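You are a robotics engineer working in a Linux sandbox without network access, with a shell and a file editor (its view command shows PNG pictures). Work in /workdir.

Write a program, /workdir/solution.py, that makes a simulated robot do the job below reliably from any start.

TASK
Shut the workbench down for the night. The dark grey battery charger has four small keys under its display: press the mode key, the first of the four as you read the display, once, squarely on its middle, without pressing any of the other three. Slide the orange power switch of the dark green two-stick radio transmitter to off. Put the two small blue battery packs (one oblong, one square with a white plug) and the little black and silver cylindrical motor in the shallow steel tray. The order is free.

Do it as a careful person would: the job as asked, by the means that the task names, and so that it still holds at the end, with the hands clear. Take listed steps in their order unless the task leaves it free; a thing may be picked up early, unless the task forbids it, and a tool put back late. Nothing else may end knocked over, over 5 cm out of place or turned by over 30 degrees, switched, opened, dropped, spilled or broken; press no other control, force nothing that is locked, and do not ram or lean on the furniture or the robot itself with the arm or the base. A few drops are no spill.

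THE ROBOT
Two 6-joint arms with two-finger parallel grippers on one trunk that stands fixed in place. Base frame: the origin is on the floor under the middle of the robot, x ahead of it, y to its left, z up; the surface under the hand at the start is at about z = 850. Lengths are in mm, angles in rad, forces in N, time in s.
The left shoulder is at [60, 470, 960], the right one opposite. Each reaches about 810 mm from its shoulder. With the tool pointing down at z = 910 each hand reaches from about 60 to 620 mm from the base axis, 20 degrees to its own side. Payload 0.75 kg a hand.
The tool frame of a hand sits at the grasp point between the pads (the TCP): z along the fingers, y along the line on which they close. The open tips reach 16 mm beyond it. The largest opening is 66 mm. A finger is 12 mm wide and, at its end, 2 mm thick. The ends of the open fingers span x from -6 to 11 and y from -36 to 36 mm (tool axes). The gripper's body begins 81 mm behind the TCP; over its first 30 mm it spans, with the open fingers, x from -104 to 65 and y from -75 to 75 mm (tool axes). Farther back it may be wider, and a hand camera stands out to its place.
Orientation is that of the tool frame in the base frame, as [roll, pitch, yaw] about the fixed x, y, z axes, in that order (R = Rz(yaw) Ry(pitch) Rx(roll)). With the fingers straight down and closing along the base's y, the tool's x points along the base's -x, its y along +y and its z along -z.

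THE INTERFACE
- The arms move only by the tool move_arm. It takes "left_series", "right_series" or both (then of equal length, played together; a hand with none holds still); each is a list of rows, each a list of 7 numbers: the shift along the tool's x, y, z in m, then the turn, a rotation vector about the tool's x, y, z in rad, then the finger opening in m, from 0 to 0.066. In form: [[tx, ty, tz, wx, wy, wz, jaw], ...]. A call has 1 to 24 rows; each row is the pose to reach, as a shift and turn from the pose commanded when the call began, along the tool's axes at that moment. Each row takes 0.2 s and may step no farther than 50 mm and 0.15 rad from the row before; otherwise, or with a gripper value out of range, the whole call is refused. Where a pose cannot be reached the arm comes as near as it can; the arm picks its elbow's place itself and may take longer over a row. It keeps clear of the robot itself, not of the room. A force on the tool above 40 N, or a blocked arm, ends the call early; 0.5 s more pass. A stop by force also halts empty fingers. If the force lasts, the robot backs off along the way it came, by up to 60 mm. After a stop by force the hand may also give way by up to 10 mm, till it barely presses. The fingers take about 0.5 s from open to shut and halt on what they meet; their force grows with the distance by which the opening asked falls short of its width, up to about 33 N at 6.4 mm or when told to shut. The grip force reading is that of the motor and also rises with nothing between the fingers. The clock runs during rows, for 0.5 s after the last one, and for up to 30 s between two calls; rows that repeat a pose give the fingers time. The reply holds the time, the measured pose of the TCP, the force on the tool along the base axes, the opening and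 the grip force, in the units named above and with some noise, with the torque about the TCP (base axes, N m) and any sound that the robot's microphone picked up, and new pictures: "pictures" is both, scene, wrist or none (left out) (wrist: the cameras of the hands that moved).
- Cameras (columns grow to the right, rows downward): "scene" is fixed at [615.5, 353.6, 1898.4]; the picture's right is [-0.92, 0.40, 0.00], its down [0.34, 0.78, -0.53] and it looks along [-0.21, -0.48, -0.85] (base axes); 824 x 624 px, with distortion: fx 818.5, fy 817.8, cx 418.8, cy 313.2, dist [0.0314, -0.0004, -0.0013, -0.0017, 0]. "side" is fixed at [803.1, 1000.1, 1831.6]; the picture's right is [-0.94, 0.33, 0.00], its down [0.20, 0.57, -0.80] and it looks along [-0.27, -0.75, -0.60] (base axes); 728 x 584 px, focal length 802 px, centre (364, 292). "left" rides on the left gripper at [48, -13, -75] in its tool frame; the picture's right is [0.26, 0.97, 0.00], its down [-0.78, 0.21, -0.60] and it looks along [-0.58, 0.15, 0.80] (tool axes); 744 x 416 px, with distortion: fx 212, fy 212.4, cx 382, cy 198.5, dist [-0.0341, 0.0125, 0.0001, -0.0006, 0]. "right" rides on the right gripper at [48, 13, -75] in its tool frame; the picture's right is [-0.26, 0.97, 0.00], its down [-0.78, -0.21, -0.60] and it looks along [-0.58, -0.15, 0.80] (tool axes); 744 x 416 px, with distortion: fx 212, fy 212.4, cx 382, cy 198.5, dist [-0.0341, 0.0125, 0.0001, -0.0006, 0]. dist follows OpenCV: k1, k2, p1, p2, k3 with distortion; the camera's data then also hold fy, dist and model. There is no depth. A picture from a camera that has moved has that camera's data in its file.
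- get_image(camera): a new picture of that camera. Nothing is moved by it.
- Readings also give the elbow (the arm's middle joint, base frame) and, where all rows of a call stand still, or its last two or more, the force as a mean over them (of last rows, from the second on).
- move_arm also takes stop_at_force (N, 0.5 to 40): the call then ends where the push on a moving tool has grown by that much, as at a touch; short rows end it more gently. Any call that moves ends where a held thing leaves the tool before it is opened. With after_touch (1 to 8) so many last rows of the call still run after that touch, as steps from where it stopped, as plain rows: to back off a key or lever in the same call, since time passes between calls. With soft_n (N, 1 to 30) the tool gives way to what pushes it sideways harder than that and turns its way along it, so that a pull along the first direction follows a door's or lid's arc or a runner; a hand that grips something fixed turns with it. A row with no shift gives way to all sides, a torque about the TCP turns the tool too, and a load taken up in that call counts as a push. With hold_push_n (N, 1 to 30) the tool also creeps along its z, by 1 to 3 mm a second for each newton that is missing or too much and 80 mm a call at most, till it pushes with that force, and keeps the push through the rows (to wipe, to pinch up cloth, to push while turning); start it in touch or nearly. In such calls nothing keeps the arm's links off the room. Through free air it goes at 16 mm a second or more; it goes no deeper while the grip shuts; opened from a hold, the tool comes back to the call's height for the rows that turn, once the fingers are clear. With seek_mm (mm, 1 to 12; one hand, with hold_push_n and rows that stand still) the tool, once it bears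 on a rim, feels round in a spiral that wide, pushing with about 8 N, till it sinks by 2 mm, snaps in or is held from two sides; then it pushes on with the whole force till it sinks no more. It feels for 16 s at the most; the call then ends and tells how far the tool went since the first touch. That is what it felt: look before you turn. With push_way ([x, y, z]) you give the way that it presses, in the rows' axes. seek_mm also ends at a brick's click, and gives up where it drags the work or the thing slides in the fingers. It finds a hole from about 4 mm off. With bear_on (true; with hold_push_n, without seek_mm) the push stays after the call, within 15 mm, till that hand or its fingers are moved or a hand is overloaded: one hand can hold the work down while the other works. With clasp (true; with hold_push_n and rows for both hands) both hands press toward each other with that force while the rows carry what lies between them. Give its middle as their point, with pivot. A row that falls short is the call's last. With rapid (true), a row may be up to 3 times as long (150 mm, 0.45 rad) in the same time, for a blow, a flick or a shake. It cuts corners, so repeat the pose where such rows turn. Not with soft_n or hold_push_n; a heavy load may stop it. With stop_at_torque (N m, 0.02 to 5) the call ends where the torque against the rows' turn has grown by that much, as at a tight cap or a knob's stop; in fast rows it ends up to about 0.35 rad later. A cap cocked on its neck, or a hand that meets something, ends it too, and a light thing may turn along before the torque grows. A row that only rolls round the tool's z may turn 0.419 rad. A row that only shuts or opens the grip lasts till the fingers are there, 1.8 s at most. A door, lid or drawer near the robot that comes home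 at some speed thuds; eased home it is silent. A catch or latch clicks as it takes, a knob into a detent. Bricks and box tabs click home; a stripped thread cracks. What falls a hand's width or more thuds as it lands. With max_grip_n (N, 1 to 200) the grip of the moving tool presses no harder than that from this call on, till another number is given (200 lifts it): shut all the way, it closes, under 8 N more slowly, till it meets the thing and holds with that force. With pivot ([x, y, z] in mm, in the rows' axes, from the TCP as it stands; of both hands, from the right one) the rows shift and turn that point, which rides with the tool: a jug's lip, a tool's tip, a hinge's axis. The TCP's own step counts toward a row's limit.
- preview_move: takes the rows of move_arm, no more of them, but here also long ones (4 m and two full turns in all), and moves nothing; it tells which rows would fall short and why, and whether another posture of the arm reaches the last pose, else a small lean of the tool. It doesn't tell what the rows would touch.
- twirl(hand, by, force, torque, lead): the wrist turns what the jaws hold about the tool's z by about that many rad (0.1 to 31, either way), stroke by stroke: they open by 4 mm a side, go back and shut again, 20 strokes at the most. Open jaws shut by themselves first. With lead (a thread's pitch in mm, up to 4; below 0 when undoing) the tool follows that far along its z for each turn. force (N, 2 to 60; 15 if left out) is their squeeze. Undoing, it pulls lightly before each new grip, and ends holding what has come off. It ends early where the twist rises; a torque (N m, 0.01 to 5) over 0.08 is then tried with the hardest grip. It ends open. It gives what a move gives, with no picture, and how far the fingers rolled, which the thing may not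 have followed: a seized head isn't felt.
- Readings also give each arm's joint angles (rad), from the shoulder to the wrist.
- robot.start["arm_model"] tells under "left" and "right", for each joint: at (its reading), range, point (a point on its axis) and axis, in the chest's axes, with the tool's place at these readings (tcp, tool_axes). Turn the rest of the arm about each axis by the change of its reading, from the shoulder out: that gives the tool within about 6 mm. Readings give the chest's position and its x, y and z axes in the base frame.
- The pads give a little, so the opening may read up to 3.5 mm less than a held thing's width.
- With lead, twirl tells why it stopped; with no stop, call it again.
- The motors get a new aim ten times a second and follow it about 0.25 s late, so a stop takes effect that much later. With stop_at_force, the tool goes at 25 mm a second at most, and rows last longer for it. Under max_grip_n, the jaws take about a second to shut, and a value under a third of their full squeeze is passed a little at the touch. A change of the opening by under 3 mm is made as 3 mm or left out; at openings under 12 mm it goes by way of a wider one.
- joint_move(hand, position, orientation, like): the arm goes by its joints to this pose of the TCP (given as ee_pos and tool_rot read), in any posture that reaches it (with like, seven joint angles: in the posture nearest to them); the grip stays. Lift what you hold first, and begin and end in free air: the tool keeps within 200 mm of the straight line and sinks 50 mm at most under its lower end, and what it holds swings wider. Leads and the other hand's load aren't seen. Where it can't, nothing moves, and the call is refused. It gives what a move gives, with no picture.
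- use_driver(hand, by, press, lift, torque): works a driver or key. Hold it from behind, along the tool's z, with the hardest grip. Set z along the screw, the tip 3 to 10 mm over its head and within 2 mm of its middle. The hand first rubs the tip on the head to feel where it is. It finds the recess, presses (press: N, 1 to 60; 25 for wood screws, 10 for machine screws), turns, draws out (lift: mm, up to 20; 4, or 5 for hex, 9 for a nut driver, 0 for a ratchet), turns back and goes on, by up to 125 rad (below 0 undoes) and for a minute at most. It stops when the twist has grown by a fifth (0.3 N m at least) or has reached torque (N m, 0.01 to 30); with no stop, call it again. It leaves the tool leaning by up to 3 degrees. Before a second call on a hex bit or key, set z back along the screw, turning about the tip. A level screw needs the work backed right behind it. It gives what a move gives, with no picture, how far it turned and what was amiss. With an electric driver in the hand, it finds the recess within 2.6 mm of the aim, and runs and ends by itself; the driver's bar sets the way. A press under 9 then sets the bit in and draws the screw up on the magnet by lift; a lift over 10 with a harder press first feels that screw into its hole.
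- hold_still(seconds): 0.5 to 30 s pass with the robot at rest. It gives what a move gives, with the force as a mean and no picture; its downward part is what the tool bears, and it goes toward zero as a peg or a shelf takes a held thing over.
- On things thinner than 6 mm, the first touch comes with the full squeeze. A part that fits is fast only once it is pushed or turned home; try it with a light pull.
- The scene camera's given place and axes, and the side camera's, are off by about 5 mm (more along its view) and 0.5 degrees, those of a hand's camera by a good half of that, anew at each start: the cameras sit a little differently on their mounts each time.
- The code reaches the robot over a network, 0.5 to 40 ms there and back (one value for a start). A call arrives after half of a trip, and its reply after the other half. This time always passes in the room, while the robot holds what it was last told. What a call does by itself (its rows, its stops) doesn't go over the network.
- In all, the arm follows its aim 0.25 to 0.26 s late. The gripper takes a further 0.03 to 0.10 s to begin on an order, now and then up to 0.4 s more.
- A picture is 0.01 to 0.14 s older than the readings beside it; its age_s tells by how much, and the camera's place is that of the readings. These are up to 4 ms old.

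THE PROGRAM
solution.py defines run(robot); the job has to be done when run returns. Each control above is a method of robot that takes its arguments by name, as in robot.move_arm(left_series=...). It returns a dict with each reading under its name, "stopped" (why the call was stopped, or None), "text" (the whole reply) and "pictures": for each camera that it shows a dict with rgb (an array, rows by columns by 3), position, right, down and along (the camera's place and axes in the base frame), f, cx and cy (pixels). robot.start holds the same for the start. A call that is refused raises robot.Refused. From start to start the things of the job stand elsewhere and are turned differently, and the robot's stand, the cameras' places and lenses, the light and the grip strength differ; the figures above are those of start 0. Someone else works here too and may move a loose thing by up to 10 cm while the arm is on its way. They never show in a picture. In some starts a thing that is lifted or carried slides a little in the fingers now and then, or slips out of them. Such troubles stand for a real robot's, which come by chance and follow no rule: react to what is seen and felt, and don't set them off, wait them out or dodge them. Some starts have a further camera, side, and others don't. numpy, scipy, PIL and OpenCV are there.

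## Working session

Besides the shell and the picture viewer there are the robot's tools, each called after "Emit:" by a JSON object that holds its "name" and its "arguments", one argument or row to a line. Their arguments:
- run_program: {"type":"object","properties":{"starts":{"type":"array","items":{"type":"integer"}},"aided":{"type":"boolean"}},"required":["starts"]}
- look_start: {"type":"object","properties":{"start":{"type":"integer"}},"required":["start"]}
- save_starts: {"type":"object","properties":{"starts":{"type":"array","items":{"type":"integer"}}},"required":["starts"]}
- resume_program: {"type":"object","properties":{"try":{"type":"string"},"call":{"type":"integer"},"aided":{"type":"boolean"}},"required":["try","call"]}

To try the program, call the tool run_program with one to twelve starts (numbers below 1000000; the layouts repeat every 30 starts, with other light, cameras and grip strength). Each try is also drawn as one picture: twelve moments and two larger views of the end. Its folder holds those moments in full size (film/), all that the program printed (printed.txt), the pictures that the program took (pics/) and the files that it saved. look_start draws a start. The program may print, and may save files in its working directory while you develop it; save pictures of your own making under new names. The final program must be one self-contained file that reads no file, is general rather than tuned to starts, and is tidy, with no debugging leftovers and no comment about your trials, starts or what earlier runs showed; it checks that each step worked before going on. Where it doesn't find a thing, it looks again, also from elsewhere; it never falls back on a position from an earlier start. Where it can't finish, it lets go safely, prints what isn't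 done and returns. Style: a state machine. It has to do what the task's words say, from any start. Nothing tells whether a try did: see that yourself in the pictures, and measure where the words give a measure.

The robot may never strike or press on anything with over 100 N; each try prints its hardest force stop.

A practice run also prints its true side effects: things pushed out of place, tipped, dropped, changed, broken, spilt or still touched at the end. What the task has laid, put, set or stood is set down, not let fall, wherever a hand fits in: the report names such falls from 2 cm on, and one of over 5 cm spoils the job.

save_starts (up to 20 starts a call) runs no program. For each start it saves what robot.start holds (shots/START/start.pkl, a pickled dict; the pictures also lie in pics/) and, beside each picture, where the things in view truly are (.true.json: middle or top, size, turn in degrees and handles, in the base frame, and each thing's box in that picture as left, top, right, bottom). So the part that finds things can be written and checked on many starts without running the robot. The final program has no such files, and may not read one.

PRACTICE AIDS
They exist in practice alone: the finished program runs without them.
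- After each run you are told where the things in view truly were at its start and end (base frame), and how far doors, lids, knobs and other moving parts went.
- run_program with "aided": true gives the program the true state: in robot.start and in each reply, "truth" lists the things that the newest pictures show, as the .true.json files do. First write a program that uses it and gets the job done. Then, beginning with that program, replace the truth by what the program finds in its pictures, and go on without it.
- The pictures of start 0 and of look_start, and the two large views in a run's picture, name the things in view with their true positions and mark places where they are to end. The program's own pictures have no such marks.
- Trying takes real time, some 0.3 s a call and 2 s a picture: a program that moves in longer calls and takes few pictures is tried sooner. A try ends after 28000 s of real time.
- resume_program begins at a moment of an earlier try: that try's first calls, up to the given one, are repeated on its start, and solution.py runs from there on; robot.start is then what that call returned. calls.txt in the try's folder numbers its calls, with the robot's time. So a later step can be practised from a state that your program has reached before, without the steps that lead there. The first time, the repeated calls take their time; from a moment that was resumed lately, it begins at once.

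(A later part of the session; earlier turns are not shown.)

```bash
cd /workdir/dev; cat p6_*.py; cat tail.py; cat hk.py
```

```text
# ---------------------------------------------------------------------------------------------- the job

# Place of the TCP, then heading, lean and roll in degrees, for the right hand; the left one mirrors them.
SURVEY = [(280, -330, 1110, 0, 0, 0), (300, -130, 1110, 50, 10, 30), (390, -30, 1115, 70, 25, 110),
          (520, -160, 1115, 20, 38, 145), (370, -290, 1150, -5, 25, 0), (430, -480, 1115, 30, 15, -60),
          (560, -330, 1120, 25, 42, -145)]
PARKED = (260, -600, 1130, -30, 0, 0)
NEAR_BENCH, FAR_BENCH = (np.array([420, -50]), (200, 520)), (np.array([700, -50]), (170, 520))
WAYS = [-UP, np.array([0.4, 0.4, -1]), np.array([0.4, -0.4, -1]), np.array([-0.3, 0, -1])]
SHAPES = {"tray": TRAY, "transmitter": TRANSMITTER, **ITEMS}
ATTEMPTS, TIME_LIMIT = 6, 1200


class Job:
    """The state machine: each state is a method that does one step, checks it, and returns the next state."""

    def __init__(self, robot):
        self.robot, self.room = robot, Room()
        self.arms = [Arm(robot, side, self.room) for side in ("right", "left")]
        self.calibration = Calibration(self.arms)
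        self.fits, self.not_charger = {}, []
        self.attempts = dict.fromkeys(["survey", *ITEMS, "switch", "key"], 0)
        self.done, self.carried, self.set_in = set(), set(), set()
        self.task = self.grasp = self.delivery = self.trail = self.plan = self.panel = self.car = None
        self.side = self.stages = None

    def run(self):
        after_trouble = {self.recover: self.let_go, self.let_go: self.choose, self.finish: None}
        state = self.choose
        while state:
            try:
                state = state()
            except (Trouble, self.robot.Refused) as trouble:
                print(f"{self.task}: {trouble}")
                state = after_trouble.get(state, self.recover)
        left = [task for task in self.attempts if task not in self.done]
        print("Not done: " + ", ".join(left) if left else "The workbench is shut down.")

    # ------------------------------------------------------------------ moving and looking

    def station(self, x, y, z, heading, lean, roll, **options):
        mirror = 1 if self.arm.side == "right" else -1
        R = tool_frame(deg(heading * mirror), deg(lean), deg(roll * mirror))
        self.arm.travel(self.arm.chain.inverse(R, np.array([x, y * mirror, z])), **options)

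    def use(self, arm):
        """Works with this arm from now on, with the other one out of the way."""
        if arm is not self.arm:
            self.station(*PARKED)
            self.arm = arm

    def glance(self):
        view = self.arm.view()
        self.calibration.add(view, 8)
        self.room.carve(view)
        return view

    def look(self, point, distance, way, arms=None):
        """Brings a hand camera to bear on a point."""
        plans = [(*plan_look(arm, point, distance, way), arm) for arm in arms or self.arms]
        q, cost, arm = min(plans, key=lambda plan: plan[1] + 15 * (plan[2] is not self.arm))
        if np.isinf(cost):
            raise Trouble("no safe place to look from")
        self.use(arm)
        arm.jaw = OPEN
        arm.travel(q, pictures="wrist")
        return self.glance()

    def note(self, name, fit):
        self.fits[name] = fit
        self.room.note(name, fit, SHAPES[name].boxes)

    def in_tray(self, places, margin=0.0):
        return (np.abs(self.fits["tray"].to_own(places)[..., :2]) < TRAY_INSIDE / 2 + margin).all(-1)

    def open_to(self, name):
        """Where a thing may lie: not where another one is known to be."""
        def allowed(places):
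            good = np.ones(places.shape[:-1], bool)
            if name in ITEMS:
                good &= away_from(places, [self.fits[n].position for n in ITEMS if n != name and n in self.fits], 16)
                if "transmitter" in self.fits:
                    good &= (np.abs(self.fits["transmitter"].to_own(places)[..., :2] - [-18, 0]) > [75, 86]).any(-1)
                if "tray" in self.fits and name == "motor":
                    good &= ~self.in_tray(places, 6)
            return good
        return allowed

    def still_there(self, name, view):
        """Tells whether the view shows a thing about where it was, and notes its exact place."""
        old, shape = self.fits[name], SHAPES[name]
        new = shape.settle([view], old)
        moved = np.linalg.norm(new.position - old.position)
        same = moved < 13 and new.score > (max(shape.least, 0.72 * old.score) if moved > 4 else 0.7 * shape.least)
        print(name, "%.2f -> %.2f" % (old.score, new.score), (new.position - old.position)[:2]) if not same or moved > 3 else 0
        if same:
            self.note(name, new)
        return same

    def relocate(self, name):
        """Finds a thing in a close view: near its last place, or else wherever a new round of looks shows it."""
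        for attempt, way in enumerate(WAYS):
            if attempt == 2 or name not in self.fits:
                self.take_stock(self.tour(8), [name])
            if name not in self.fits:
                continue
            for _ in range(2):
                last = self.fits[name].position
                view = self.look(last, 210, way)
                fit = spot({name: SHAPES[name]}, [view], last, 150, self.open_to(name)).get(name)
                if fit is None:
                    break
                self.note(name, fit)
                if np.linalg.norm(fit.position - last) < 40:
                    self.room.update()
                    return view
        raise Trouble(f"the {name} is not to be seen")

    def tour(self, search):
        """Views of the whole bench from both hands."""
        views = []
        for arm in self.arms[::-1]:
            self.use(arm)
            arm.jaw = OPEN
            for station in SURVEY:
                self.station(*station, pictures="wrist")
                views.append(arm.view())
                self.calibration.add(views[-1], search)
        return views

    def take_stock(self, views, names):
        for group in (("tray", "transmitter"), ("square pack", "oblong pack"), ("motor",)):
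            sought = {name: SHAPES[name] for name in group if name in names}
            for name, fit in spot(sought, views, *NEAR_BENCH, self.open_to(group[0]), doubt=0.4).items():
                self.note(name, fit)

    def place_car(self):
        """The model car is tall and open, so that its hull is too rough to pass close by; its own shape is not."""
        self.car = CAR.settle(self.calibration.views, self.car)
        print("car", self.car) if self.car.score < 0.31 else 0
        if self.car.score > CAR.least:
            self.room.fill("car", self.car.to_base(CAR_SURFACE))
        self.room.update()

    # ------------------------------------------------------------------ states: in general

    def choose(self):
        tasks = self.attempts if "survey" in self.done else ["survey"]
        waiting = [task for task in tasks if task not in self.done and self.attempts[task] < ATTEMPTS]
        if not waiting or self.arm.reply["t"] > TIME_LIMIT:
            return self.finish
        self.task = min(waiting, key=lambda task: self.attempts[task] // 3)
        self.attempts[self.task] += 1
        for arm in self.arms:
            arm.clicks = 0
        return {"survey": self.survey, "switch": self.find_switch, "key": self.find_key}.get(self.task, self.find_item)

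    def survey(self):
        for arm in self.arms:
            arm.anchor()
        views = self.tour(26)
        if self.calibration.polish() > 0.01:
            raise Trouble("the views of the bench don't agree")
        for view in views:
            self.room.carve(view)
        self.take_stock(views, SHAPES)
        self.car = CAR.pick(views, *FAR_BENCH)
        self.place_car()
        self.done.add("survey")
        return self.check_tray

    def recover(self):
        """Takes what the hand still holds back the way it came."""
        if self.trail is not None and self.holds():
            self.arm.follow(self.trail[np.abs(self.trail - self.arm.q).max(1).argmin()::-1], 12, free=False)
        return self.let_go

    def let_go(self):
        """Opens the fingers, low over the bench if they hold something, and draws the hand back."""
        arm, laden, self.trail = self.arm, self.trail is not None, None
        if self.task == "key" and arm.clicks:
            self.done.add("key")
        if laden:
            place = arm.point(self.grasp.middle)
            below = np.r_[place[:2], BENCH_Z + ITEMS[self.task].height]
            self.note(self.task, Fit(below, self.fits[self.task].yaw, 0.0))
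            if self.holds():
                arm.shift(below - place, 10, free=False)
                arm.grip(arm.opening + 8)
        arm.draw_back(55)
        return self.check_tray if laden else self.choose

    def finish(self):
        self.station(*PARKED)

    # ------------------------------------------------------------------ states: packs and motor

    def check_tray(self):
        """Looks where the tray stands, and which of the things that the hand has carried lie in it."""
        view, found = self.relocate("tray"), {}
        middle, shapes = self.fits["tray"].position, {name: IN_TRAY[name] for name in self.carried}
        for attempt, way in enumerate(WAYS[:3]):
            if attempt and self.carried - set(found):
                view = self.look(middle, 190, way)
            found = spot(shapes, [view], middle, 70, lambda places: self.in_tray(places, -6), 0.9, found)
            found = {name: fit for name, fit in found.items() if name in self.set_in or fit.score > 1.2 * shapes[name].least}
        print("in tray", *("%s %.2f" % (n[:3], f.score) for n, f in found.items())) if len(found) != len(self.carried) or len(found) == 3 else 0
        for name, fit in found.items():
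            self.fits[name] = fit
            self.room.note(name, fit, IN_TRAY[name].boxes)
        self.done = (self.done - self.carried) | set(found)
        return self.choose

    def holds(self):
        return self.grasp.widths[0] - 4.5 < self.arm.opening < self.grasp.widths[1] + 2

    def last_item(self):
        return self.done.issuperset(set(ITEMS) - {self.task})

    def find_item(self):
        self.relocate(self.task)
        self.carried.discard(self.task)
        self.set_in.discard(self.task)
        return self.hover

    def hover(self):
        name, planned = self.task, self.fits[self.task]
        self.grasp = grasp = plan_fetch(self.arms, name, planned, self.fits["tray"], self.last_item())
        if grasp is None:
            self.look(planned.position, 200, WAYS[self.attempts[name] % len(WAYS)])
            raise Trouble("no clear way to take it to the tray")
        self.use(grasp.arm)
        self.arm.jaw = grasp.opening
        self.arm.travel(self.arm.posture(grasp.R, grasp.tcp - HOVER * grasp.R[:, 2]), pictures="wrist")
        if not self.still_there(name, self.glance()):
            raise Trouble("it is no longer where it was")
        now = self.fits[name]
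        spin = turn(2, now.yaw - planned.yaw)
        grasp.R, grasp.tcp = spin @ grasp.R, now.position + spin @ (grasp.tcp - planned.position)
        return self.take_hold

    def take_hold(self):
        arm, grasp = self.arm, self.grasp
        arm.home_in(grasp.R, grasp.tcp - 24 * grasp.R[:, 2], 2.0, pace=15)
        arm.line(grasp.R, grasp.tcp, 8, free=False, pictures="wrist")
        arm.grip(0)
        if not self.holds():
            width = arm.opening
            arm.grip(grasp.opening)
            raise Trouble(f"the fingers closed to {width:.0f} mm")
        self.carried.add(self.task)
        self.trail = arm.straight(grasp.R, grasp.tcp + CARRY * UP)
        arm.follow(self.trail, 10, pictures="wrist")
        return self.carry

    def carry(self):
        arm, tray = self.arm, self.fits["tray"]
        R, tcp = arm.chain.forward(arm.q)
        tcp[2] = self.grasp.tcp[2] + CARRY
        self.delivery = plan_delivery(self.grasp, R, tcp, tray, self.last_item())
        if self.delivery is None:
            raise Trouble("no way into the tray from here")
        self.trail = np.vstack([self.trail, self.delivery.path])
        arm.follow(self.delivery.path, 22, pictures="wrist")
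        if match([arm.view()], TRAY.layers, tray.position, 4, TRAY.cell, [tray.yaw]).score < 0.8 * TRAY.least:
            raise Trouble("the tray is no longer where it was")
        return self.set_down

    def set_down(self):
        arm, R, tcp = self.arm, self.delivery.R, self.delivery.tcp
        arm.home_in(R, tcp + (CARRY - 6) * UP, 2.0)
        arm.line(R, tcp - UP, 7, free=False)
        if not self.holds():
            raise Trouble("it is no longer between the fingers")
        arm.grip(arm.opening + 8)
        self.trail = None
        self.set_in.add(self.task)
        spin = R @ self.grasp.R.T
        old = self.fits[self.task]
        self.note(self.task, Fit(tcp + R @ self.grasp.middle, old.yaw + np.arctan2(spin[1, 0], spin[0, 0]), old.score))
        arm.line(R, tcp + CARRY * UP, 10)
        return self.check_tray

    # ------------------------------------------------------------------ states: transmitter

    def knob_place(self, view):
        radio = self.fits["transmitter"]
        knob = KNOB.settle([view], Fit(radio.to_base([-33, 0, 3.5]), radio.yaw, 0))
        print("knob", radio.to_own(knob.position), knob.score)
        if knob.score < KNOB.least:
            raise Trouble("the switch is not to be seen")
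        return radio.to_own(knob.position)

    def find_switch(self):
        knob = self.knob_place(self.relocate("transmitter"))
        if knob[0] < SWITCH_OFF + 2:
            self.done.add("switch")
            return self.choose
        plans = [(*plan_slide(arm, self.fits["transmitter"], knob), arm) for arm in self.arms]
        self.plan, cost, arm = min(plans, key=lambda plan: plan[1])
        if np.isinf(cost):
            raise Trouble("it is out of reach")
        self.use(arm)
        return self.slide_switch

    def slide_switch(self):
        arm, planned = self.arm, self.fits["transmitter"]
        R, start, end = self.plan
        arm.travel(arm.posture(R, start + HOVER * UP), pictures="wrist")
        if not self.still_there("transmitter", self.glance()):
            raise Trouble("the transmitter is no longer where it was")
        radio = self.fits["transmitter"]
        start, end = (radio.to_base(planned.to_own(place)) for place in (start, end))
        arm.grip(0)
        arm.home_in(R, start + 12 * UP, 1.5, pace=15)
        arm.home_in(R, start, 1.0, pace=6, pictures="wrist")
        arm.line(R, end + 4 * unit(end - start), 4, free=False, pictures="wrist")
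        print("slide", radio.to_own(arm.point(np.zeros(3))) - radio.to_own(end))
        arm.line(R, start + 4 * UP, 10)
        arm.line(R, start + HOVER * UP, 20)
        return self.choose

    # ------------------------------------------------------------------ states: charger

    def sight_panel(self, view):
        """Finds the keys anew in a close view, at the distance at which their pattern has the right size."""
        fit = CHARGER.settle([view], self.panel)
        ray = unit(fit.position - view.position)
        self.panel = max((match([view], CHARGER.layers, fit.position + farther * ray, 1.5, CHARGER.cell,
                                fit.yaw + deg(np.arange(-1, 1.1, 0.5))) for farther in range(-6, 7)),
                         key=lambda f: f.score)
        print("panel", self.panel, "%.0f" % np.linalg.norm(fit.position - view.position))
        if self.panel.score < CHARGER.least:
            raise Trouble("the keys are not to be seen from close by")

    def find_key(self):
        others = [*(fit.position for fit in (self.car, *self.fits.values())), *self.not_charger[-2:]]
        self.panel = CHARGER.search(self.calibration.views, *FAR_BENCH, lambda places: away_from(places, others, 95))
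        arm = min(self.arms, key=lambda a: np.linalg.norm(a.chain.shoulder - self.panel.position))
        past_car = unit((self.car.position - self.panel.position) * [0, 1, 0])
        for way in WAYS[:3]:
            middle = self.panel.to_base(on_panel(1.5 * KEY_PITCH, 0))
            view = self.look(middle, 200, way - 2 * key_normal(self.panel) + 1.2 * past_car, [arm])
            if (rough := CHARGER.search([view], self.panel.position, 30)).score > 2.3 * CHARGER.least:
                break
        else:
            self.not_charger.append(self.panel.position)
            raise Trouble("the keys are not to be seen")
        self.panel = CHARGER.settle([view], rough)
        print("panel %.2f" % rough.score, self.panel)
        self.room.fill("charger", self.panel.to_base(CHARGER_SURFACE))
        self.place_car()
        self.side = np.sign(np.cross(*(fit.position - arm.chain.shoulder for fit in (self.car, self.panel)))[2])
        self.plan = plan_press(arm, self.panel, self.side, MAT_Z + 3 * self.attempts["key"])
        if self.plan is None:
            raise Trouble("there is no clear way to it")
        return self.aim_at_key

    def aim_at_key(self):
        """Swings in over the key, and comes down by ever smaller steps."""
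        arm = self.arm
        self.stages = key_stages(arm.posture(self.plan, press_place(self.plan, self.panel)), self.side)
        arm.grip(0)
        arm.travel(self.stages[0])
        arm.ease(self.stages[1], 1, pictures="wrist")
        self.sight_panel(arm.view())
        self.near_key(KEY_STAGES[-1][1], pictures="wrist")
        self.sight_panel(arm.view())
        for _ in range(8):
            height, miss = self.over_key()
            if arm.clicks or height < 4 or (height < 9 and miss < 0.7):
                break
            self.near_key(max(0.65 * height, 6))
        print("aim", self.over_key(), arm.q * 100, key_normal(self.panel) @ self.plan * 100, arm.gaps(arm.q, hand_points(0, -40)).min())
        return self.press_key if self.over_key()[1] < 1.5 else self.leave_key

    def near_key(self, height, **options):
        """Brings the fingertips to a height over the key, on the arc on which the shoulder lowers them to it."""
        start = key_middle(self.panel) + 6 * UP
        arc = self.arm.chain.levers(self.arm.q, start)[1]
        self.arm.nudge(self.plan, press_corner(self.plan, self.panel), start + (height - 6) * arc / arc[2], **options)

    def over_key(self):
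        """How far the fingertips are above the middle of the key, and how far aside of it."""
        offset = self.arm.point(press_corner(self.plan, self.panel)) - key_middle(self.panel)
        return offset[2], np.linalg.norm(offset[:2])

    def press_key(self):
        """One even stroke well beyond the key; it goes deeper only as long as no click is heard."""
        for stroke in (self.over_key()[0] + 14, 8, 8):
            if not self.arm.clicks:
                self.arm.sink(stroke, 5.5)
                print("press", self.arm.clicks, (self.arm.point(press_corner(self.plan, self.panel)) - key_middle(self.panel)) @ turn(2, self.panel.yaw) @ turn(1, -PANEL_SLOPE))
        return self.leave_key

    def leave_key(self):
        arm = self.arm
        arm.unload()
        print("left", self.over_key())
        arm.ease(np.r_[arm.q[0], self.stages[1][1:3], arm.q[3:]], -1)
        arm.ease(self.stages[0], -1)
        if not arm.clicks:
            raise Trouble("it did not click")
        self.done.add("key")
        return self.check_tray


def run(robot):
    Job(robot).run()


import pickle as _pk, time as _tm, traceback as _tb, builtins as _bi
np.set_printoptions(legacy='1.25',precision=1,suppress=True,linewidth=170)
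SKIP=[]; MAXREC=4; STATE={'ev':[]}; _P=[]
def print(*a):
    _bi.print('[%d]'%(len(_P[0].log)-1),*[np.array(x) if isinstance(x,tuple) else '%.3f'%x if isinstance(x,(float,np.floating)) else x for x in a])
Fit.__repr__=lambda f:'%s %.0f %.2f'%(f.position,np.degrees(f.yaw),f.score)
class _Log:
    def __init__(s,robot): s._r=robot; s.start=robot.start; s.Refused=robot.Refused; s.log=[('start',{},robot.start)]
    def __getattr__(s,n):
        def f(**kw):
            r=getattr(s._r,n)(**kw); s.log.append((n,kw,r))
            if 'job' in STATE: STATE.setdefault('errs',{})[len(s.log)-1]=[a.error for a in STATE['job'].arms]
            if r.get('stopped'): print('STOP',r['stopped'][:200])
            for l in r['text'].split('\n'):
                if 'sound' in l or 'micro' in l or 'heard' in l: print(l[:200])
            return r
        return f
def _trace(name):
    f=getattr(Job,name)
    def g(s,*a,**k):
        STATE['ev'].append((len(_P[0].log)-1,name,s.task,dict(fits={n:(x.position,x.yaw,x.score) for n,x in s.fits.items()},panel=s.panel and (s.panel.position,s.panel.yaw,s.panel.score),plan=s.plan,err=[x.error for x in s.arms],grasp=s.grasp and (s.grasp.arm.side,s.grasp.R,s.grasp.tcp,s.grasp.cost),deliv=s.delivery and (s.delivery.R,s.delivery.tcp,s.delivery.cost))))
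        if name=='recover':
            STATE['n']=STATE.get('n',0)+1
            if STATE['n']>MAXREC: raise KeyError('dev abort')
        return f(s,*a,**k)
    setattr(Job,name,g)
for _n in 'survey choose recover let_go finish find_item hover take_hold carry set_down check_tray find_switch slide_switch find_key aim_at_key press_key leave_key'.split():
    if hasattr(Job,_n): _trace(_n)
def run(robot):
    p=_Log(robot); _P[:]=[p]; t=_tm.process_time(); j=STATE['job']=Job(p); j.done|=set(SKIP)
    try: j.run()
    except Exception: print(_tb.format_exc()[-1200:])
    finally:
        del STATE['job']; STATE['err']=[a.error for a in j.arms]; STATE['free']=np.packbits(j.room.free)
        print('cpu %.0f'%(_tm.process_time()-t)); _pk.dump((p.log,STATE),open('log.pkl','wb'))

import builtins as _bi, traceback as _tb
from collections import Counter
np.set_printoptions(legacy='1.25',precision=1,suppress=True,linewidth=170)
def print(*a): pass
class _Q:
    def __init__(s,robot): s._r=robot; s.start=robot.start; s.Refused=robot.Refused; s.quiet=False
    def __getattr__(s,n):
        def f(**kw):
            if s.quiet and 'pictures' in kw: kw['pictures']='none'
            return getattr(s._r,n)(**kw)
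        return f
def run(robot):
    global KEY_STAGES
    rb=_Q(robot); job=Job(rb); job.task='survey'; job.check_tray=None; job.survey(); job.task='key'; job.attempts['key']=1
    for _ in range(4):
        try: job.find_key(); break
        except Trouble as t: _bi.print(t)
    arm=job.arm; rng=np.random.default_rng(1); res={}; off={}; ODD=[]
    def keys(): return np.mean([t['centre'] for t in arm.reply['truth'] if t['name'].endswith(' key')],axis=0)
    def key(): return max(t['now'] for t in arm.reply['truth'] if 'mode key' in t['name'])
    def own(): return (arm.point(press_corner(job.plan,job.panel))-key_middle(job.panel))@turn(2,job.panel.yaw)@turn(1,-PANEL_SLOPE)
    def out():
        arm.swing(np.r_[arm.q[0], job.stages[1][1], arm.q[2] - 0.004, arm.q[3:]])
        arm.swing(np.r_[job.stages[0][:2], arm.q[2] - 0.004, arm.q[3:]])
    def rows(steps,ang=0):
        R0,tcp=arm.chain.forward(arm.sent); r=unit((key_middle(job.panel)-arm.chain.shoulder)*[1,1,0])
        return arm.chain.inverse(R0,tcp+np.cumsum(steps)[:,None]*(-UP*np.cos(deg(ang))+r*np.sin(deg(ang))))
    def more():
        for _ in range(2):
            if not arm.clicks: arm.sink(8,5.5); job.extra+=1
    def even(over,per,ang=0):
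        d=job.over_key()[0]+over; n=max(1,round(d/per)); arm.send(rows([d/n]*n,ang)); more()
    lift=arm.unload
    def unload(play,e,wrist=True,rapid=False):
        c=arm.sent.copy(); c[1]=arm.read[1]-play; c[2]=arm.read[2]-e
        if wrist: c[3:]=arm.read[3:]
        if not rapid: return arm.send([c])
        (R0,t0),(R1,t1)=arm.chain.forward(arm.sent),arm.chain.forward(c)
        row=np.r_[(t1-t0)@R0/1000,Rotation.from_matrix(R0.T@R1).as_rotvec(),0].tolist()
        arm.take(robot.move_arm(right_series=[row,row],rapid=True,pictures='none')); arm.sent=c
        if arm.reply['stopped']: arm.anchor(); raise Stopped('x')
    P={'p':lambda:even(14,5.5)}; L={'l':lift}; REPS=20; TRAVEL=6; SHOW=0
#V
    nxt=job.aim_at_key()
    def mode(): return np.array([t['centre'] for t in arm.reply['truth'] if 'mode key' in t['name']][0])
    def yaw(): d=keys()-mode(); return np.arctan2(d[1],d[0])
    GAP=[]; H=hand_points(0,-40)
    def gaps():
        R,t=arm.chain.forward(arm.q); p=H@R.T+t; g=arm.gaps(arm.q,H)
        return '%d,%d,%d'%(p[:,2].min()-850,job.room.distance(p).min(),g[len(H):].min())
    def again():
        R=job.plan; q=arm.posture(R,press_place(R,job.panel))
        arm.swing(q+[0.012,-21/940,-21/2000,0,0,0]); arm.ease(q+[0.003,-11/940,-11/2000,0,0,0],1)
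        for _ in range(8):
            height, miss = job.over_key()
            if arm.clicks or height < 4 or (height < 9 and miss < 0.7): break
            job.near_key(max(0.65 * height, 6))
    _bi.print(arm.q*100,key_normal(job.panel)@job.plan*100,job.panel.position,'%.0f %.2f'%(np.degrees(job.panel.yaw),job.panel.score))
    k0,p0,y0=mode(),job.panel.position.copy(),job.panel.yaw-yaw(); n=0
    for rep in range(REPS):
        if np.linalg.norm((mode()-k0)[:2])>25: _bi.print('drift'); break
        for name,f in P.items():
            st='aim'; lv=list(L)[rep%len(L)]
            try:
                if n:
                    job.panel.position=p0+(mode()-k0)*[1,1,0]; job.panel.yaw=y0+yaw(); arm.clicks=0; again()
                n+=1; h,m=job.over_key(); job.extra=0; st='press'; m0=mode(); g0=gaps()
                if m<2 and not arm.clicks:
                    f(); c=arm.clicks; o=own(); k=key(); m1=mode(); GAP.append('%d%s:%s>%s'%(c,'+'*job.extra,g0,gaps())); arm.clicks=0; st='lift '+lv; L[lv](); h1=job.over_key()[0]
                    res.setdefault(name,[]).append('%d%s'%(c,'+'*job.extra)); res.setdefault('L '+lv,[]).append(arm.clicks)
                    off.setdefault(name,[]).append([h,*o,k,*(m1-m0)[:2]]); off.setdefault('L '+lv,[]).append([h1,*(mode()-m1)[:2]])
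                    if c>1 or arm.clicks: ODD.append('%s %s %d/%d h%.1f k%.1f'%(name,lv,c,arm.clicks,h,k))
                else:
                    res.setdefault('aim',[]).append('x%d'%arm.clicks); lift()
            except Stopped:
                n+=1; res.setdefault('stops',[]).append(st)
                for _ in range(3):
                    try: lift(); break
                    except Stopped: pass
    for k,v in sorted(res.items()): _bi.print(k,dict(Counter(v)),*([f(off[k],axis=0) for f in (np.mean,np.std)] if k in off else []))
    _bi.print('; '.join(ODD[:12]))
    if SHOW: _bi.print(*GAP[:SHOW])
```

```bash
cd /workdir/dev; ./mk
```

```text
(no output)
```

Emit:
{"name": "run_program", "arguments": {
  "starts": [59,52,32,50]
}}

```text
start 59: the program ran to its end; ended at 353 s after 110 calls; force stops 0; side effects: none; picture: runs/057_start59/film.png
truly, at the start (base frame, mm): charger mode key middle [759.0, -212.0, 883.0], slid to -0.0 (shut 0.0, open 1.0); radio power switch middle [406.0, 47.0, 892.0], slid to 10.0 (shut 0.0, open 10.0); flat battery pack middle [291.0, -100.0, 856.0], turned 66.0 degrees; steel parts tray top [420.0, -183.0, 852.0], turned -90.0 degrees; small battery pack middle [253.0, -220.0, 855.0], turned 172.0 degrees; brushless motor middle [519.0, -255.0, 858.0], turned 39.0 degrees; charger minus key middle [761.0, -230.0, 883.0], slid to -0.0 (shut 0.0, open 1.0); charger plus key middle [764.0, -248.0, 883.0], slid to -0.0 (shut 0.0, open 1.0); charger start key middle [766.0, -265.0, 883.0], slid to -0.0 (shut 0.0, open 1.0); throttle stick middle [434.0, 93.0, 913.0], turned to -0.0 degrees (shut 0.0, open 25.0); steering stick middle [434.0, 1.0, 913.0], turned to 0.0 degrees (shut 0.0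, open 25.0); radio transmitter middle [434.0, 47.0, 869.0], turned -90.0 degrees; steel parts tray middle [420.0, -183.0, 860.0], turned -90.0 degrees; front right wheel middle [581.0, -280.0, 966.0], turned to -0.0 degrees (shut 0.0, open 360.0); front left wheel middle [581.0, -382.0, 938.0], turned to -0.0 degrees (shut 0.0, open 360.0); cleaning brush middle [580.0, 117.0, 867.0], turned -10.0 degrees
truly, at the end (base frame, mm): charger mode key middle [759.0, -212.0, 883.0], slid to -0.0 (shut 0.0, open 1.0); radio power switch middle [395.0, 47.0, 892.0], slid to -0.0 (shut 0.0, open 10.0); flat battery pack middle [410.0, -210.0, 858.0], turned 52.0 degrees; steel parts tray top [420.0, -183.0, 852.0], turned -90.0 degrees; small battery pack middle [425.0, -153.0, 857.0], turned 173.0 degrees; brushless motor middle [439.0, -187.0, 860.0], turned 40.0 degrees; charger minus key middle [761.0, -230.0, 883.0], slid to -0.0 (shut 0.0, open 1.0); charger plus key middle [764.0, -248.0, 883.0], slid to -0.0 (shut 0.0, open 1.0); charger start key middle [766.0, -265.0, 883.0], slid to -0.0 (shut 0.0, open 1.0); front left wheel middle [581.0, -382.0, 938.0], turned to -0.0 degrees (shut 0.0, open 360.0); steering tie rod middle [566.0, -332.0, 957.0], turned to -0.0 degrees (shut 0.0, open 30.0); steering servo arm middle [573.0, -334.0, 962.0], turned to 0.0 degrees (shut 0.0, open 30.0); charge lead socket middle [594.0, -484.0, 857.0], turned 49.0 degrees
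truly, parts that move: charger mode key slides from 0 (shut) to 1 (open) mm: -0 at the start, -0 to 1.2 on the way, -0 at the end; radio power switch slides from 0 (shut) to 10 (open) mm: 10 at the start, -0 to 10 on the way, -0 at the end; charger minus key slides from 0 (shut) to 1 (open) mm: -0 at the start, -0 to -0 on the way, -0 at the end; charger plus key slides from 0 (shut) to 1 (open) mm: -0 at the start, -0 to -0 on the way, -0 at the end; charger start key slides from 0 (shut) to 1 (open) mm: -0 at the start, -0 to -0 on the way, -0 at the end; throttle stick turns from 0 (shut) to 25 (open) degrees: -0 at the start, -0 to -0 on the way, 0 at the end; steering stick turns from 0 (shut) to 25 (open) degrees: 0 at the start, 0 to 0 on the way, 0 at the end; front right wheel turns from 0 (shut) to 360 (open) degrees: -0 at the start, -0 to -0 on the way, -0 at the end
[68] in tray obl 0.87 squ 0.84 mot 0.62
[71] knob [-28.5   0.2   3.5] 0.856
[84] slide [-0.9  1.9 -3.3]
[89] knob [-38.    0.2   3.5] 0.865
[93] panel 0.34 [ 763.  -215.2  882.5] 10 0.14
[99] panel [ 764.  -215.5  882. ] 8 0.35 121
[100] panel [ 764.8 -215.1  881.4] 7 0.36 120
[102] aim [7.6 0.2] [ 49.1 -29.5  45.8 -92.6  68.3 -60.5] [ 21.6 -54.3 -81.2] 8.516
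[103] heard: click
[103] press 1 [1.1 0.1 0.1]
[104] left [20.2  1.3]
[109] in tray obl 0.88 squ 0.85 mot 0.63
[110] The workbench is shut down.
[110] cpu 106

start 52: the program ran to its end; ended at 418 s after 129 calls; force stops 0; side effects: none; picture: runs/057_start52/film.png
truly, at the start (base frame, mm): charger mode key middle [759.0, -212.0, 883.0], slid to -0.0 (shut 0.0, open 1.0); radio power switch middle [406.0, 100.0, 892.0], slid to 10.0 (shut 0.0, open 10.0); flat battery pack middle [248.0, -242.0, 856.0], turned 14.0 degrees; steel parts tray top [420.0, -130.0, 852.0], turned -90.0 degrees; small battery pack middle [299.0, -116.0, 855.0], turned 99.0 degrees; brushless motor middle [323.0, -216.0, 858.0], turned 120.0 degrees; charger minus key middle [761.0, -230.0, 883.0], slid to -0.0 (shut 0.0, open 1.0); charger plus key middle [764.0, -248.0, 883.0], slid to -0.0 (shut 0.0, open 1.0); charger start key middle [766.0, -265.0, 883.0], slid to -0.0 (shut 0.0, open 1.0); steering stick middle [434.0, 54.0, 913.0], turned to 0.0 degrees (shut 0.0, open 25.0); throttle stick middle [434.0, 146.0, 913.0], turned to -0.0 degrees (shut 0.0, open 25.0); radio transmitter middle [434.0, 100.0, 869.0], turned -90.0 degrees; steel parts tray middle [420.0, -130.0, 860.0], turned -90.0 degrees; front right wheel middle [581.0, -280.0, 966.0], turned to -0.0 degrees (shut 0.0, open 360.0); front left wheel middle [581.0, -382.0, 938.0], turned to -0.0 degrees (shut 0.0, open 360.0); cream pack balance plug middle [656.0, -276.0, 988.0], turned -35.0 degrees
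truly, at the end (base frame, mm): charger mode key middle [759.0, -212.0, 883.0], slid to -0.0 (shut 0.0, open 1.0); radio power switch middle [394.0, 101.0, 892.0], slid to 1.9 (shut 0.0, open 10.0); flat battery pack middle [413.0, -157.0, 858.0], turned 44.0 degrees; steel parts tray top [420.0, -130.0, 852.0], turned -90.0 degrees; small battery pack middle [427.0, -100.0, 857.0], turned 174.0 degrees; brushless motor middle [438.0, -135.0, 860.0], turned 90.0 degrees; charger minus key middle [761.0, -230.0, 883.0], slid to -0.0 (shut 0.0, open 1.0); charger plus key middle [764.0, -248.0, 883.0], slid to -0.0 (shut 0.0, open 1.0); charger start key middle [766.0, -265.0, 883.0], slid to -0.0 (shut 0.0, open 1.0); front left wheel middle [581.0, -382.0, 938.0], turned to -0.0 degrees (shut 0.0, open 360.0); steering tie rod middle [566.0, -332.0, 957.0], turned to -0.0 degrees (shut 0.0, open 30.0); steering servo arm middle [573.0, -334.0, 962.0], turned to 0.0 degrees (shut 0.0, open 30.0); charge lead socket middle [594.0, -484.0, 857.0], turned 49.0 degrees
truly, parts that move: charger mode key slides from 0 (shut) to 1 (open) mm: -0 at the start, -0 to 1.2 on the way, -0 at the end; radio power switch slides from 0 (shut) to 10 (open) mm: 10 at the start, 1.9 to 10 on the way, 1.9 at the end; charger minus key slides from 0 (shut) to 1 (open) mm: -0 at the start, -0 to -0 on the way, -0 at the end; charger plus key slides from 0 (shut) to 1 (open) mm: -0 at the start, -0 to -0 on the way, -0 at the end; charger start key slides from 0 (shut) to 1 (open) mm: -0 at the start, -0 to -0 on the way, -0 at the end; steering stick turns from 0 (shut) to 25 (open) degrees: 0 at the start, 0 to 0 on the way, -0 at the end; throttle stick turns from 0 (shut) to 25 (open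) degrees: -0 at the start, -0 to -0 on the way, 0 at the end; front right wheel turns from 0 (shut) to 360 (open) degrees: -0 at the start, -0 to -0 on the way, -0 at the end
[67] in tray obl 0.87 squ 0.81 mot 0.67
[70] knob [-28.5   0.4   3.5] 0.885
[83] slide [-0.6  1.4 -5.2]
[86] knob [-36.7   0.1   3.5] 0.889
[90] panel 0.33 [ 756.8 -204.8  882.5] 10 0.18
[98] panel [ 758.  -205.2  881.9] 9 0.44 112
[99] panel [ 757.8 -205.   881.9] 9 0.42 111
[102] aim [1.  2.1] [ 50.9 -31.   49.6 -92.6  68.5 -58.3] [ 22.  -54.2 -81.1] 13.049
[103] left [19.3  0.6]
[105] key: it did not click
[110] panel 0.35 [ 759.  -205.5  882.5] 10 0.18
[117] panel [ 757.8 -204.5  882.5] 8 0.28 104
[118] panel [ 758.4 -205.1  882.3] 8 0.28 99
[121] aim [3.5 0.3] [  53.2  -25.7   41.6 -106.2   74.9  130.1] [-63.  -14.1 -76.4] 16.211
[122] heard: click
[122] press 1 [ 1.4 -1.3 -0.2]
[123] left [15.5  3.4]
[128] in tray obl 0.86 squ 0.80 mot 0.66
[129] The workbench is shut down.
[129] cpu 127

start 32: the program ran to its end; ended at 344 s after 106 calls; force stops 0; side effects: none; picture: runs/057_start32/film.png
truly, at the start (base frame, mm): charger mode key middle [758.0, -262.0, 883.0], slid to -0.0 (shut 0.0, open 1.0); radio power switch middle [406.0, 2.0, 892.0], slid to 10.0 (shut 0.0, open 10.0); flat battery pack middle [323.0, -234.0, 856.0], turned -21.0 degrees; steel parts tray top [420.0, -228.0, 852.0], turned -90.0 degrees; small battery pack middle [262.0, -201.0, 855.0], turned 31.0 degrees; brushless motor middle [526.0, -359.0, 858.0], turned 15.0 degrees; charger minus key middle [761.0, -280.0, 883.0], slid to -0.0 (shut 0.0, open 1.0); charger plus key middle [764.0, -298.0, 883.0], slid to -0.0 (shut 0.0, open 1.0); charger start key middle [766.0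, -316.0, 883.0], slid to -0.0 (shut 0.0, open 1.0); steering tie rod middle [566.0, -383.0, 957.0], turned to -0.0 degrees (shut 0.0, open 30.0); front right wheel middle [581.0, -330.0, 966.0], turned to -0.0 degrees (shut 0.0, open 360.0); steel parts tray middle [420.0, -228.0, 860.0], turned -90.0 degrees; front left wheel middle [581.0, -432.0, 938.0], turned to -0.0 degrees (shut 0.0, open 360.0); cream pack balance plug middle [656.0, -326.0, 988.0], turned -35.0 degrees; balance wire middle [660.0, -343.0, 996.0]; battery strap middle [675.0, -318.0, 1003.0], turned to 180.0 degrees (shut 0.0, open 180.0)
truly, at the end (base frame, mm): charger mode key middle [758.0, -262.0, 883.0], slid to -0.0 (shut 0.0, open 1.0); radio power switch middle [394.0, 3.0, 892.0], slid to -0.0 (shut 0.0, open 10.0); flat battery pack middle [418.0, -195.0, 858.0], turned -36.0 degrees; steel parts tray top [420.0, -228.0, 852.0], turned -90.0 degrees; small battery pack middle [427.0, -261.0, 857.0], turned 13.0 degrees; brushless motor middle [439.0, -226.0, 860.0], turned 76.0 degrees; charger minus key middle [761.0, -280.0, 883.0], slid to -0.0 (shut 0.0, open 1.0); charger plus key middle [764.0, -298.0, 883.0], slid to -0.0 (shut 0.0, open 1.0); charger start key middle [766.0, -316.0, 883.0], slid to -0.0 (shut 0.0, open 1.0); front left wheel middle [581.0, -432.0, 938.0], turned to -0.0 degrees (shut 0.0, open 360.0); steering tie rod middle [566.0, -383.0, 957.0], turned to -0.0 degrees (shut 0.0, open 30.0); steering servo arm middle [573.0, -384.0, 962.0], turned to 0.0 degrees (shut 0.0, open 30.0); charge lead socket middle [594.0, -534.0, 857.0], turned 49.0 degrees
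truly, parts that move: charger mode key slides from 0 (shut) to 1 (open) mm: -0 at the start, -0 to 1.2 on the way, -0 at the end; radio power switch slides from 0 (shut) to 10 (open) mm: 10 at the start, -0 to 10 on the way, -0 at the end; charger minus key slides from 0 (shut) to 1 (open) mm: -0 at the start, -0 to -0 on the way, -0 at the end; charger plus key slides from 0 (shut) to 1 (open) mm: -0 at the start, -0 to -0 on the way, -0 at the end; charger start key slides from 0 (shut) to 1 (open) mm: -0 at the start, -0 to -0 on the way, -0 at the end; steering tie rod turns from 0 (shut) to 30 (open) degrees: -0 at the start, -0 to -0 on the way, -0 at the end; front right wheel turns from 0 (shut) to 360 (open) degrees: -0 at the start, -0 to -0 on the way, -0 at the end; front left wheel turns from 0 (shut) to 360 (open) degrees: -0 at the start, -0 to -0 on the way, -0 at the end
[66] in tray obl 0.88 squ 0.81 mot 0.63
[67] knob [-28.2  -0.2   3.5] 0.847
[77] slide [ 1.6  1.9 -2.9]
[81] knob [-38.5  -0.2   3.5] 0.890
[84] panel 0.29 [ 765.  -259.2  882.5] 10 0.19
[91] panel [ 765.8 -258.5  882.5] 8 0.35 110
[92] panel [ 766.3 -258.5  882. ] 8 0.34 109
[98] aim [1.9 0.5] [ 44.7 -32.2  50.8 -93.3  73.1 -35.3] [ 16.7 -55.2 -81.7] 18.226
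[99] heard: click
[99] press 1 [ 1.7  0.8 -0.3]
[100] left [12.1  3.2]
[105] in tray obl 0.85 squ 0.82 mot 0.64
[106] The workbench is shut down.
[106] cpu 105

start 50: the program ran to its end; ended at 380 s after 115 calls; force stops 0; side effects: none; picture: runs/057_start50/film.png
truly, at the start (base frame, mm): charger mode key middle [758.0, -262.0, 883.0], slid to -0.0 (shut 0.0, open 1.0); radio power switch middle [406.0, 223.0, 892.0], slid to 10.0 (shut 0.0, open 10.0); flat battery pack middle [261.0, -113.0, 856.0], turned -74.0 degrees; steel parts tray top [420.0, -7.0, 852.0], turned -90.0 degrees; small battery pack middle [289.0, 72.0, 855.0], turned -127.0 degrees; brushless motor middle [414.0, -180.0, 858.0], turned -9.0 degrees; charger minus key middle [761.0, -280.0, 883.0], slid to -0.0 (shut 0.0, open 1.0); charger plus key middle [764.0, -298.0, 883.0], slid to -0.0 (shut 0.0, open 1.0); charger start key middle [766.0, -316.0, 883.0], slid to -0.0 (shut 0.0, open 1.0); steering stick middle [434.0, 177.0, 913.0], turned to 0.0 degrees (shut 0.0, open 25.0); steel parts tray middle [420.0, -7.0, 860.0], turned -90.0 degrees; radio transmitter middle [434.0, 223.0, 869.0], turned -90.0 degrees; throttle stick middle [434.0, 269.0, 913.0], turned to -0.0 degrees (shut 0.0, open 25.0); front left wheel middle [581.0, -432.0, 938.0], turned to -0.0 degrees (shut 0.0, open 360.0); cleaning brush middle [580.0, 293.0, 867.0], turned -10.0 degrees; charge lead socket middle [594.0, -534.0, 857.0], turned 49.0 degrees
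truly, at the end (base frame, mm): charger mode key middle [754.0, -244.0, 883.0], slid to -0.0 (shut 0.0, open 1.0); radio power switch middle [393.0, 223.0, 892.0], slid to -0.0 (shut 0.0, open 10.0); flat battery pack middle [420.0, -37.0, 858.0], turned -103.0 degrees; steel parts tray top [420.0, -7.0, 852.0], turned -90.0 degrees; small battery pack middle [415.0, 28.0, 857.0], turned -173.0 degrees; brushless motor middle [433.0, -7.0, 860.0], turned -25.0 degrees; charger minus key middle [754.0, -262.0, 883.0], slid to -0.0 (shut 0.0, open 1.0); charger plus key middle [754.0, -280.0, 883.0], slid to -0.0 (shut 0.0, open 1.0); charger start key middle [754.0, -298.0, 883.0], slid to -0.0 (shut 0.0, open 1.0); front left wheel middle [581.0, -432.0, 938.0], turned to -0.0 degrees (shut 0.0, open 360.0); steering tie rod middle [566.0, -383.0, 957.0], turned to -0.0 degrees (shut 0.0, open 30.0); throttle stick middle [431.0, 269.0, 913.0], turned to -0.1 degrees (shut 0.0, open 25.0); charge lead socket middle [594.0, -534.0, 857.0], turned -1.0 degrees; right steering knuckle middle [581.0, -341.0, 963.0], turned to 0.0 degrees (shut 0.0, open 28.0)
truly, parts that move: charger mode key slides from 0 (shut) to 1 (open) mm: -0 at the start, -0 to 1.2 on the way, -0 at the end; radio power switch slides from 0 (shut) to 10 (open) mm: 10 at the start, -0 to 10 on the way, -0 at the end; charger minus key slides from 0 (shut) to 1 (open) mm: -0 at the start, -0 to -0 on the way, -0 at the end; charger plus key slides from 0 (shut) to 1 (open) mm: -0 at the start, -0 to -0 on the way, -0 at the end; charger start key slides from 0 (shut) to 1 (open) mm: -0 at the start, -0 to -0 on the way, -0 at the end; steering stick turns from 0 (shut) to 25 (open) degrees: 0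 at the start, 0 to 0.1 on the way, 0.1 at the end; throttle stick turns from 0 (shut) to 25 (open) degrees: -0 at the start, -0.1 to -0 on the way, -0.1 at the end; front left wheel turns from 0 (shut) to 360 (open) degrees: -0 at the start, -0 to -0 on the way, -0 at the end
[83] in tray obl 0.87 squ 0.78 mot 0.58
[86] knob [-28.2   0.2   3.5] 0.864
[92] slide [-1.9  1.  -2.9]
[95] knob [-38.    0.    3.5] 0.872
[97] panel 0.29 [ 762.2 -258.2  882.5] 12 0.09
[102] panel [ 762.5 -258.   882.5] 9 0.21 121
[103] panel [ 765.6 -258.8  881.1] 9 0.17 120
[106] aim [6.7 0.5] [ 45.1 -32.3  50.3 -94.8  74.7 -35. ] [ 17.8 -55.5 -81.3] 16.858
[107] heard: click
[107] press 1 [ 2.2 -0.1  0.2]
[108] heard: click
[108] left [2.5 2.2]
[114] in tray obl 0.87 squ 0.78 mot 0.57
[115] The workbench is shut down.
[115] cpu 108
```

```bash
cd /workdir/dev; cat s4.py; cat ev.py; python s4.py 057_start50 100 114
```

```text
import pickle,numpy as np,sys
np.set_printoptions(precision=2,suppress=True,linewidth=190)
log,ST=pickle.load(open(f'/workdir/runs/{sys.argv[1]}/log.pkl','rb')); h=sys.argv[4] if len(sys.argv)>4 else 'right'
ev={}
for e in ST['ev']: ev.setdefault(e[0],[]).append(e[1])
for i in range(int(sys.argv[2]),int(sys.argv[3])):
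    n,k,r=log[i]
    if h+'_ee_pos' not in r: continue
    print(i,n[:5],len(k.get('right_series',k.get('left_series',[]))), 'R' if 'right_series' in k else 'L', round(r['t'],1), r[h+'_ee_pos'], np.array(r[h+'_joint angles'])[[0,1,3,4,5,6]], r[h+'_opening'], r[h+'_contact_force'], r.get('heard') or '',ev.get(i,''))
import sys,pickle,numpy as np,cv2
from lib import show,grid
np.set_printoptions(precision=1,suppress=True,linewidth=190)
run=sys.argv[1]; log,ST=pickle.load(open(f'/workdir/runs/{run}/log.pkl','rb'))
if len(sys.argv)==2:
    print(' '.join('%d:%s'%(e[0],e[1]) for e in ST['ev']))
    print('pics',[i for i,(n,k,r) in enumerate(log) if r.get('pictures')])
else:
    ims=[]
    for i in map(int,sys.argv[2:]):
        for s,p in log[i][2]['pictures'].items():
            im=np.array(p['rgb']).copy(); cv2.putText(im,str(i),(5,25),0,0.9,(255,255,0),2); ims.append(cv2.resize(im,None,fx=.7,fy=.7,interpolation=cv2.INTER_AREA))
    show(grid(ims,3))
100 move_ 12 R 335.4 [692.0, -197.6, 1184.7] [ 0.57  0.65  0.68 -0.93  0.78 -0.34] 0.0 [25.4, 17.4, 6.8]  
101 move_ 14 R 338.7 [718.6, -177.8, 926.2] [ 0.57  1.    0.7  -0.92  0.78 -0.35] 0.0 [-0.4, 1.0, 4.9]  
102 move_ 7 R 340.8 [748.2, -260.6, 914.1] [ 0.45  1.02  0.71 -0.91  0.78 -0.35] 0.0 [0.3, 1.6, 3.5]  
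103 move_ 4 R 346.4 [746.9, -269.3, 904.2] [ 0.44  1.03  0.71 -0.89  0.79 -0.4 ] 0.0 [-20.0, -9.8, 2.0]  
104 move_ 4 R 351.9 [751.6, -270.6, 902.6] [ 0.43  1.03  0.71 -0.92  0.76 -0.34] 0.0 [7.5, 5.4, 4.2]  
105 move_ 3 R 353.0 [749.6, -269.3, 893.3] [ 0.43  1.04  0.71 -0.9   0.77 -0.38] 0.0 [-5.0, -2.3, 2.9]  
106 move_ 3 R 354.3 [750.8, -270.6, 895.7] [ 0.43  1.04  0.71 -0.92  0.77 -0.35] 0.0 [-1.6, 0.9, 4.3]  ['press_key']
107 move_ 4 R 355.6 [752.2, -270.6, 890.0] [ 0.43  1.05  0.73 -0.96  0.74 -0.29] 0.0 [3.4, 4.7, 10.0] click ['leave_key']
108 move_ 2 R 356.6 [752.5, -270.7, 891.4] [ 0.43  1.05  0.72 -0.96  0.74 -0.29] 0.0 [7.9, 2.2, -6.1] click 
109 move_ 5 R 358.1 [754.8, -270.8, 897.9] [ 0.43  1.05  0.71 -0.95  0.74 -0.29] 0.0 [30.5, 15.1, -13.0]  
110 move_ 8 R 360.2 [720.0, -178.8, 937.0] [ 0.57  0.99  0.7  -0.92  0.78 -0.34] 0.0 [0.8, 1.0, -7.4]  ['check_tray']
111 move_ 15 R 363.9 [686.7, -201.4, 1205.8] [ 0.57  0.63  0.67 -0.92  0.78 -0.34] 65.7 [10.0, 5.6, -2.5]  
112 move_ 12 R 367.0 [667.9, -210.6, 1002.2] [ 0.57  0.65  1.09 -0.92  0.77 -0.35] 65.7 [-2.4, -1.3, 2.3]  
113 move_ 24 R 372.5 [430.7, -37.5, 982.0] [0.75 0.58 1.04 0.34 1.26 1.95] 65.7 [-2.6, -3.0, -8.9]  
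```

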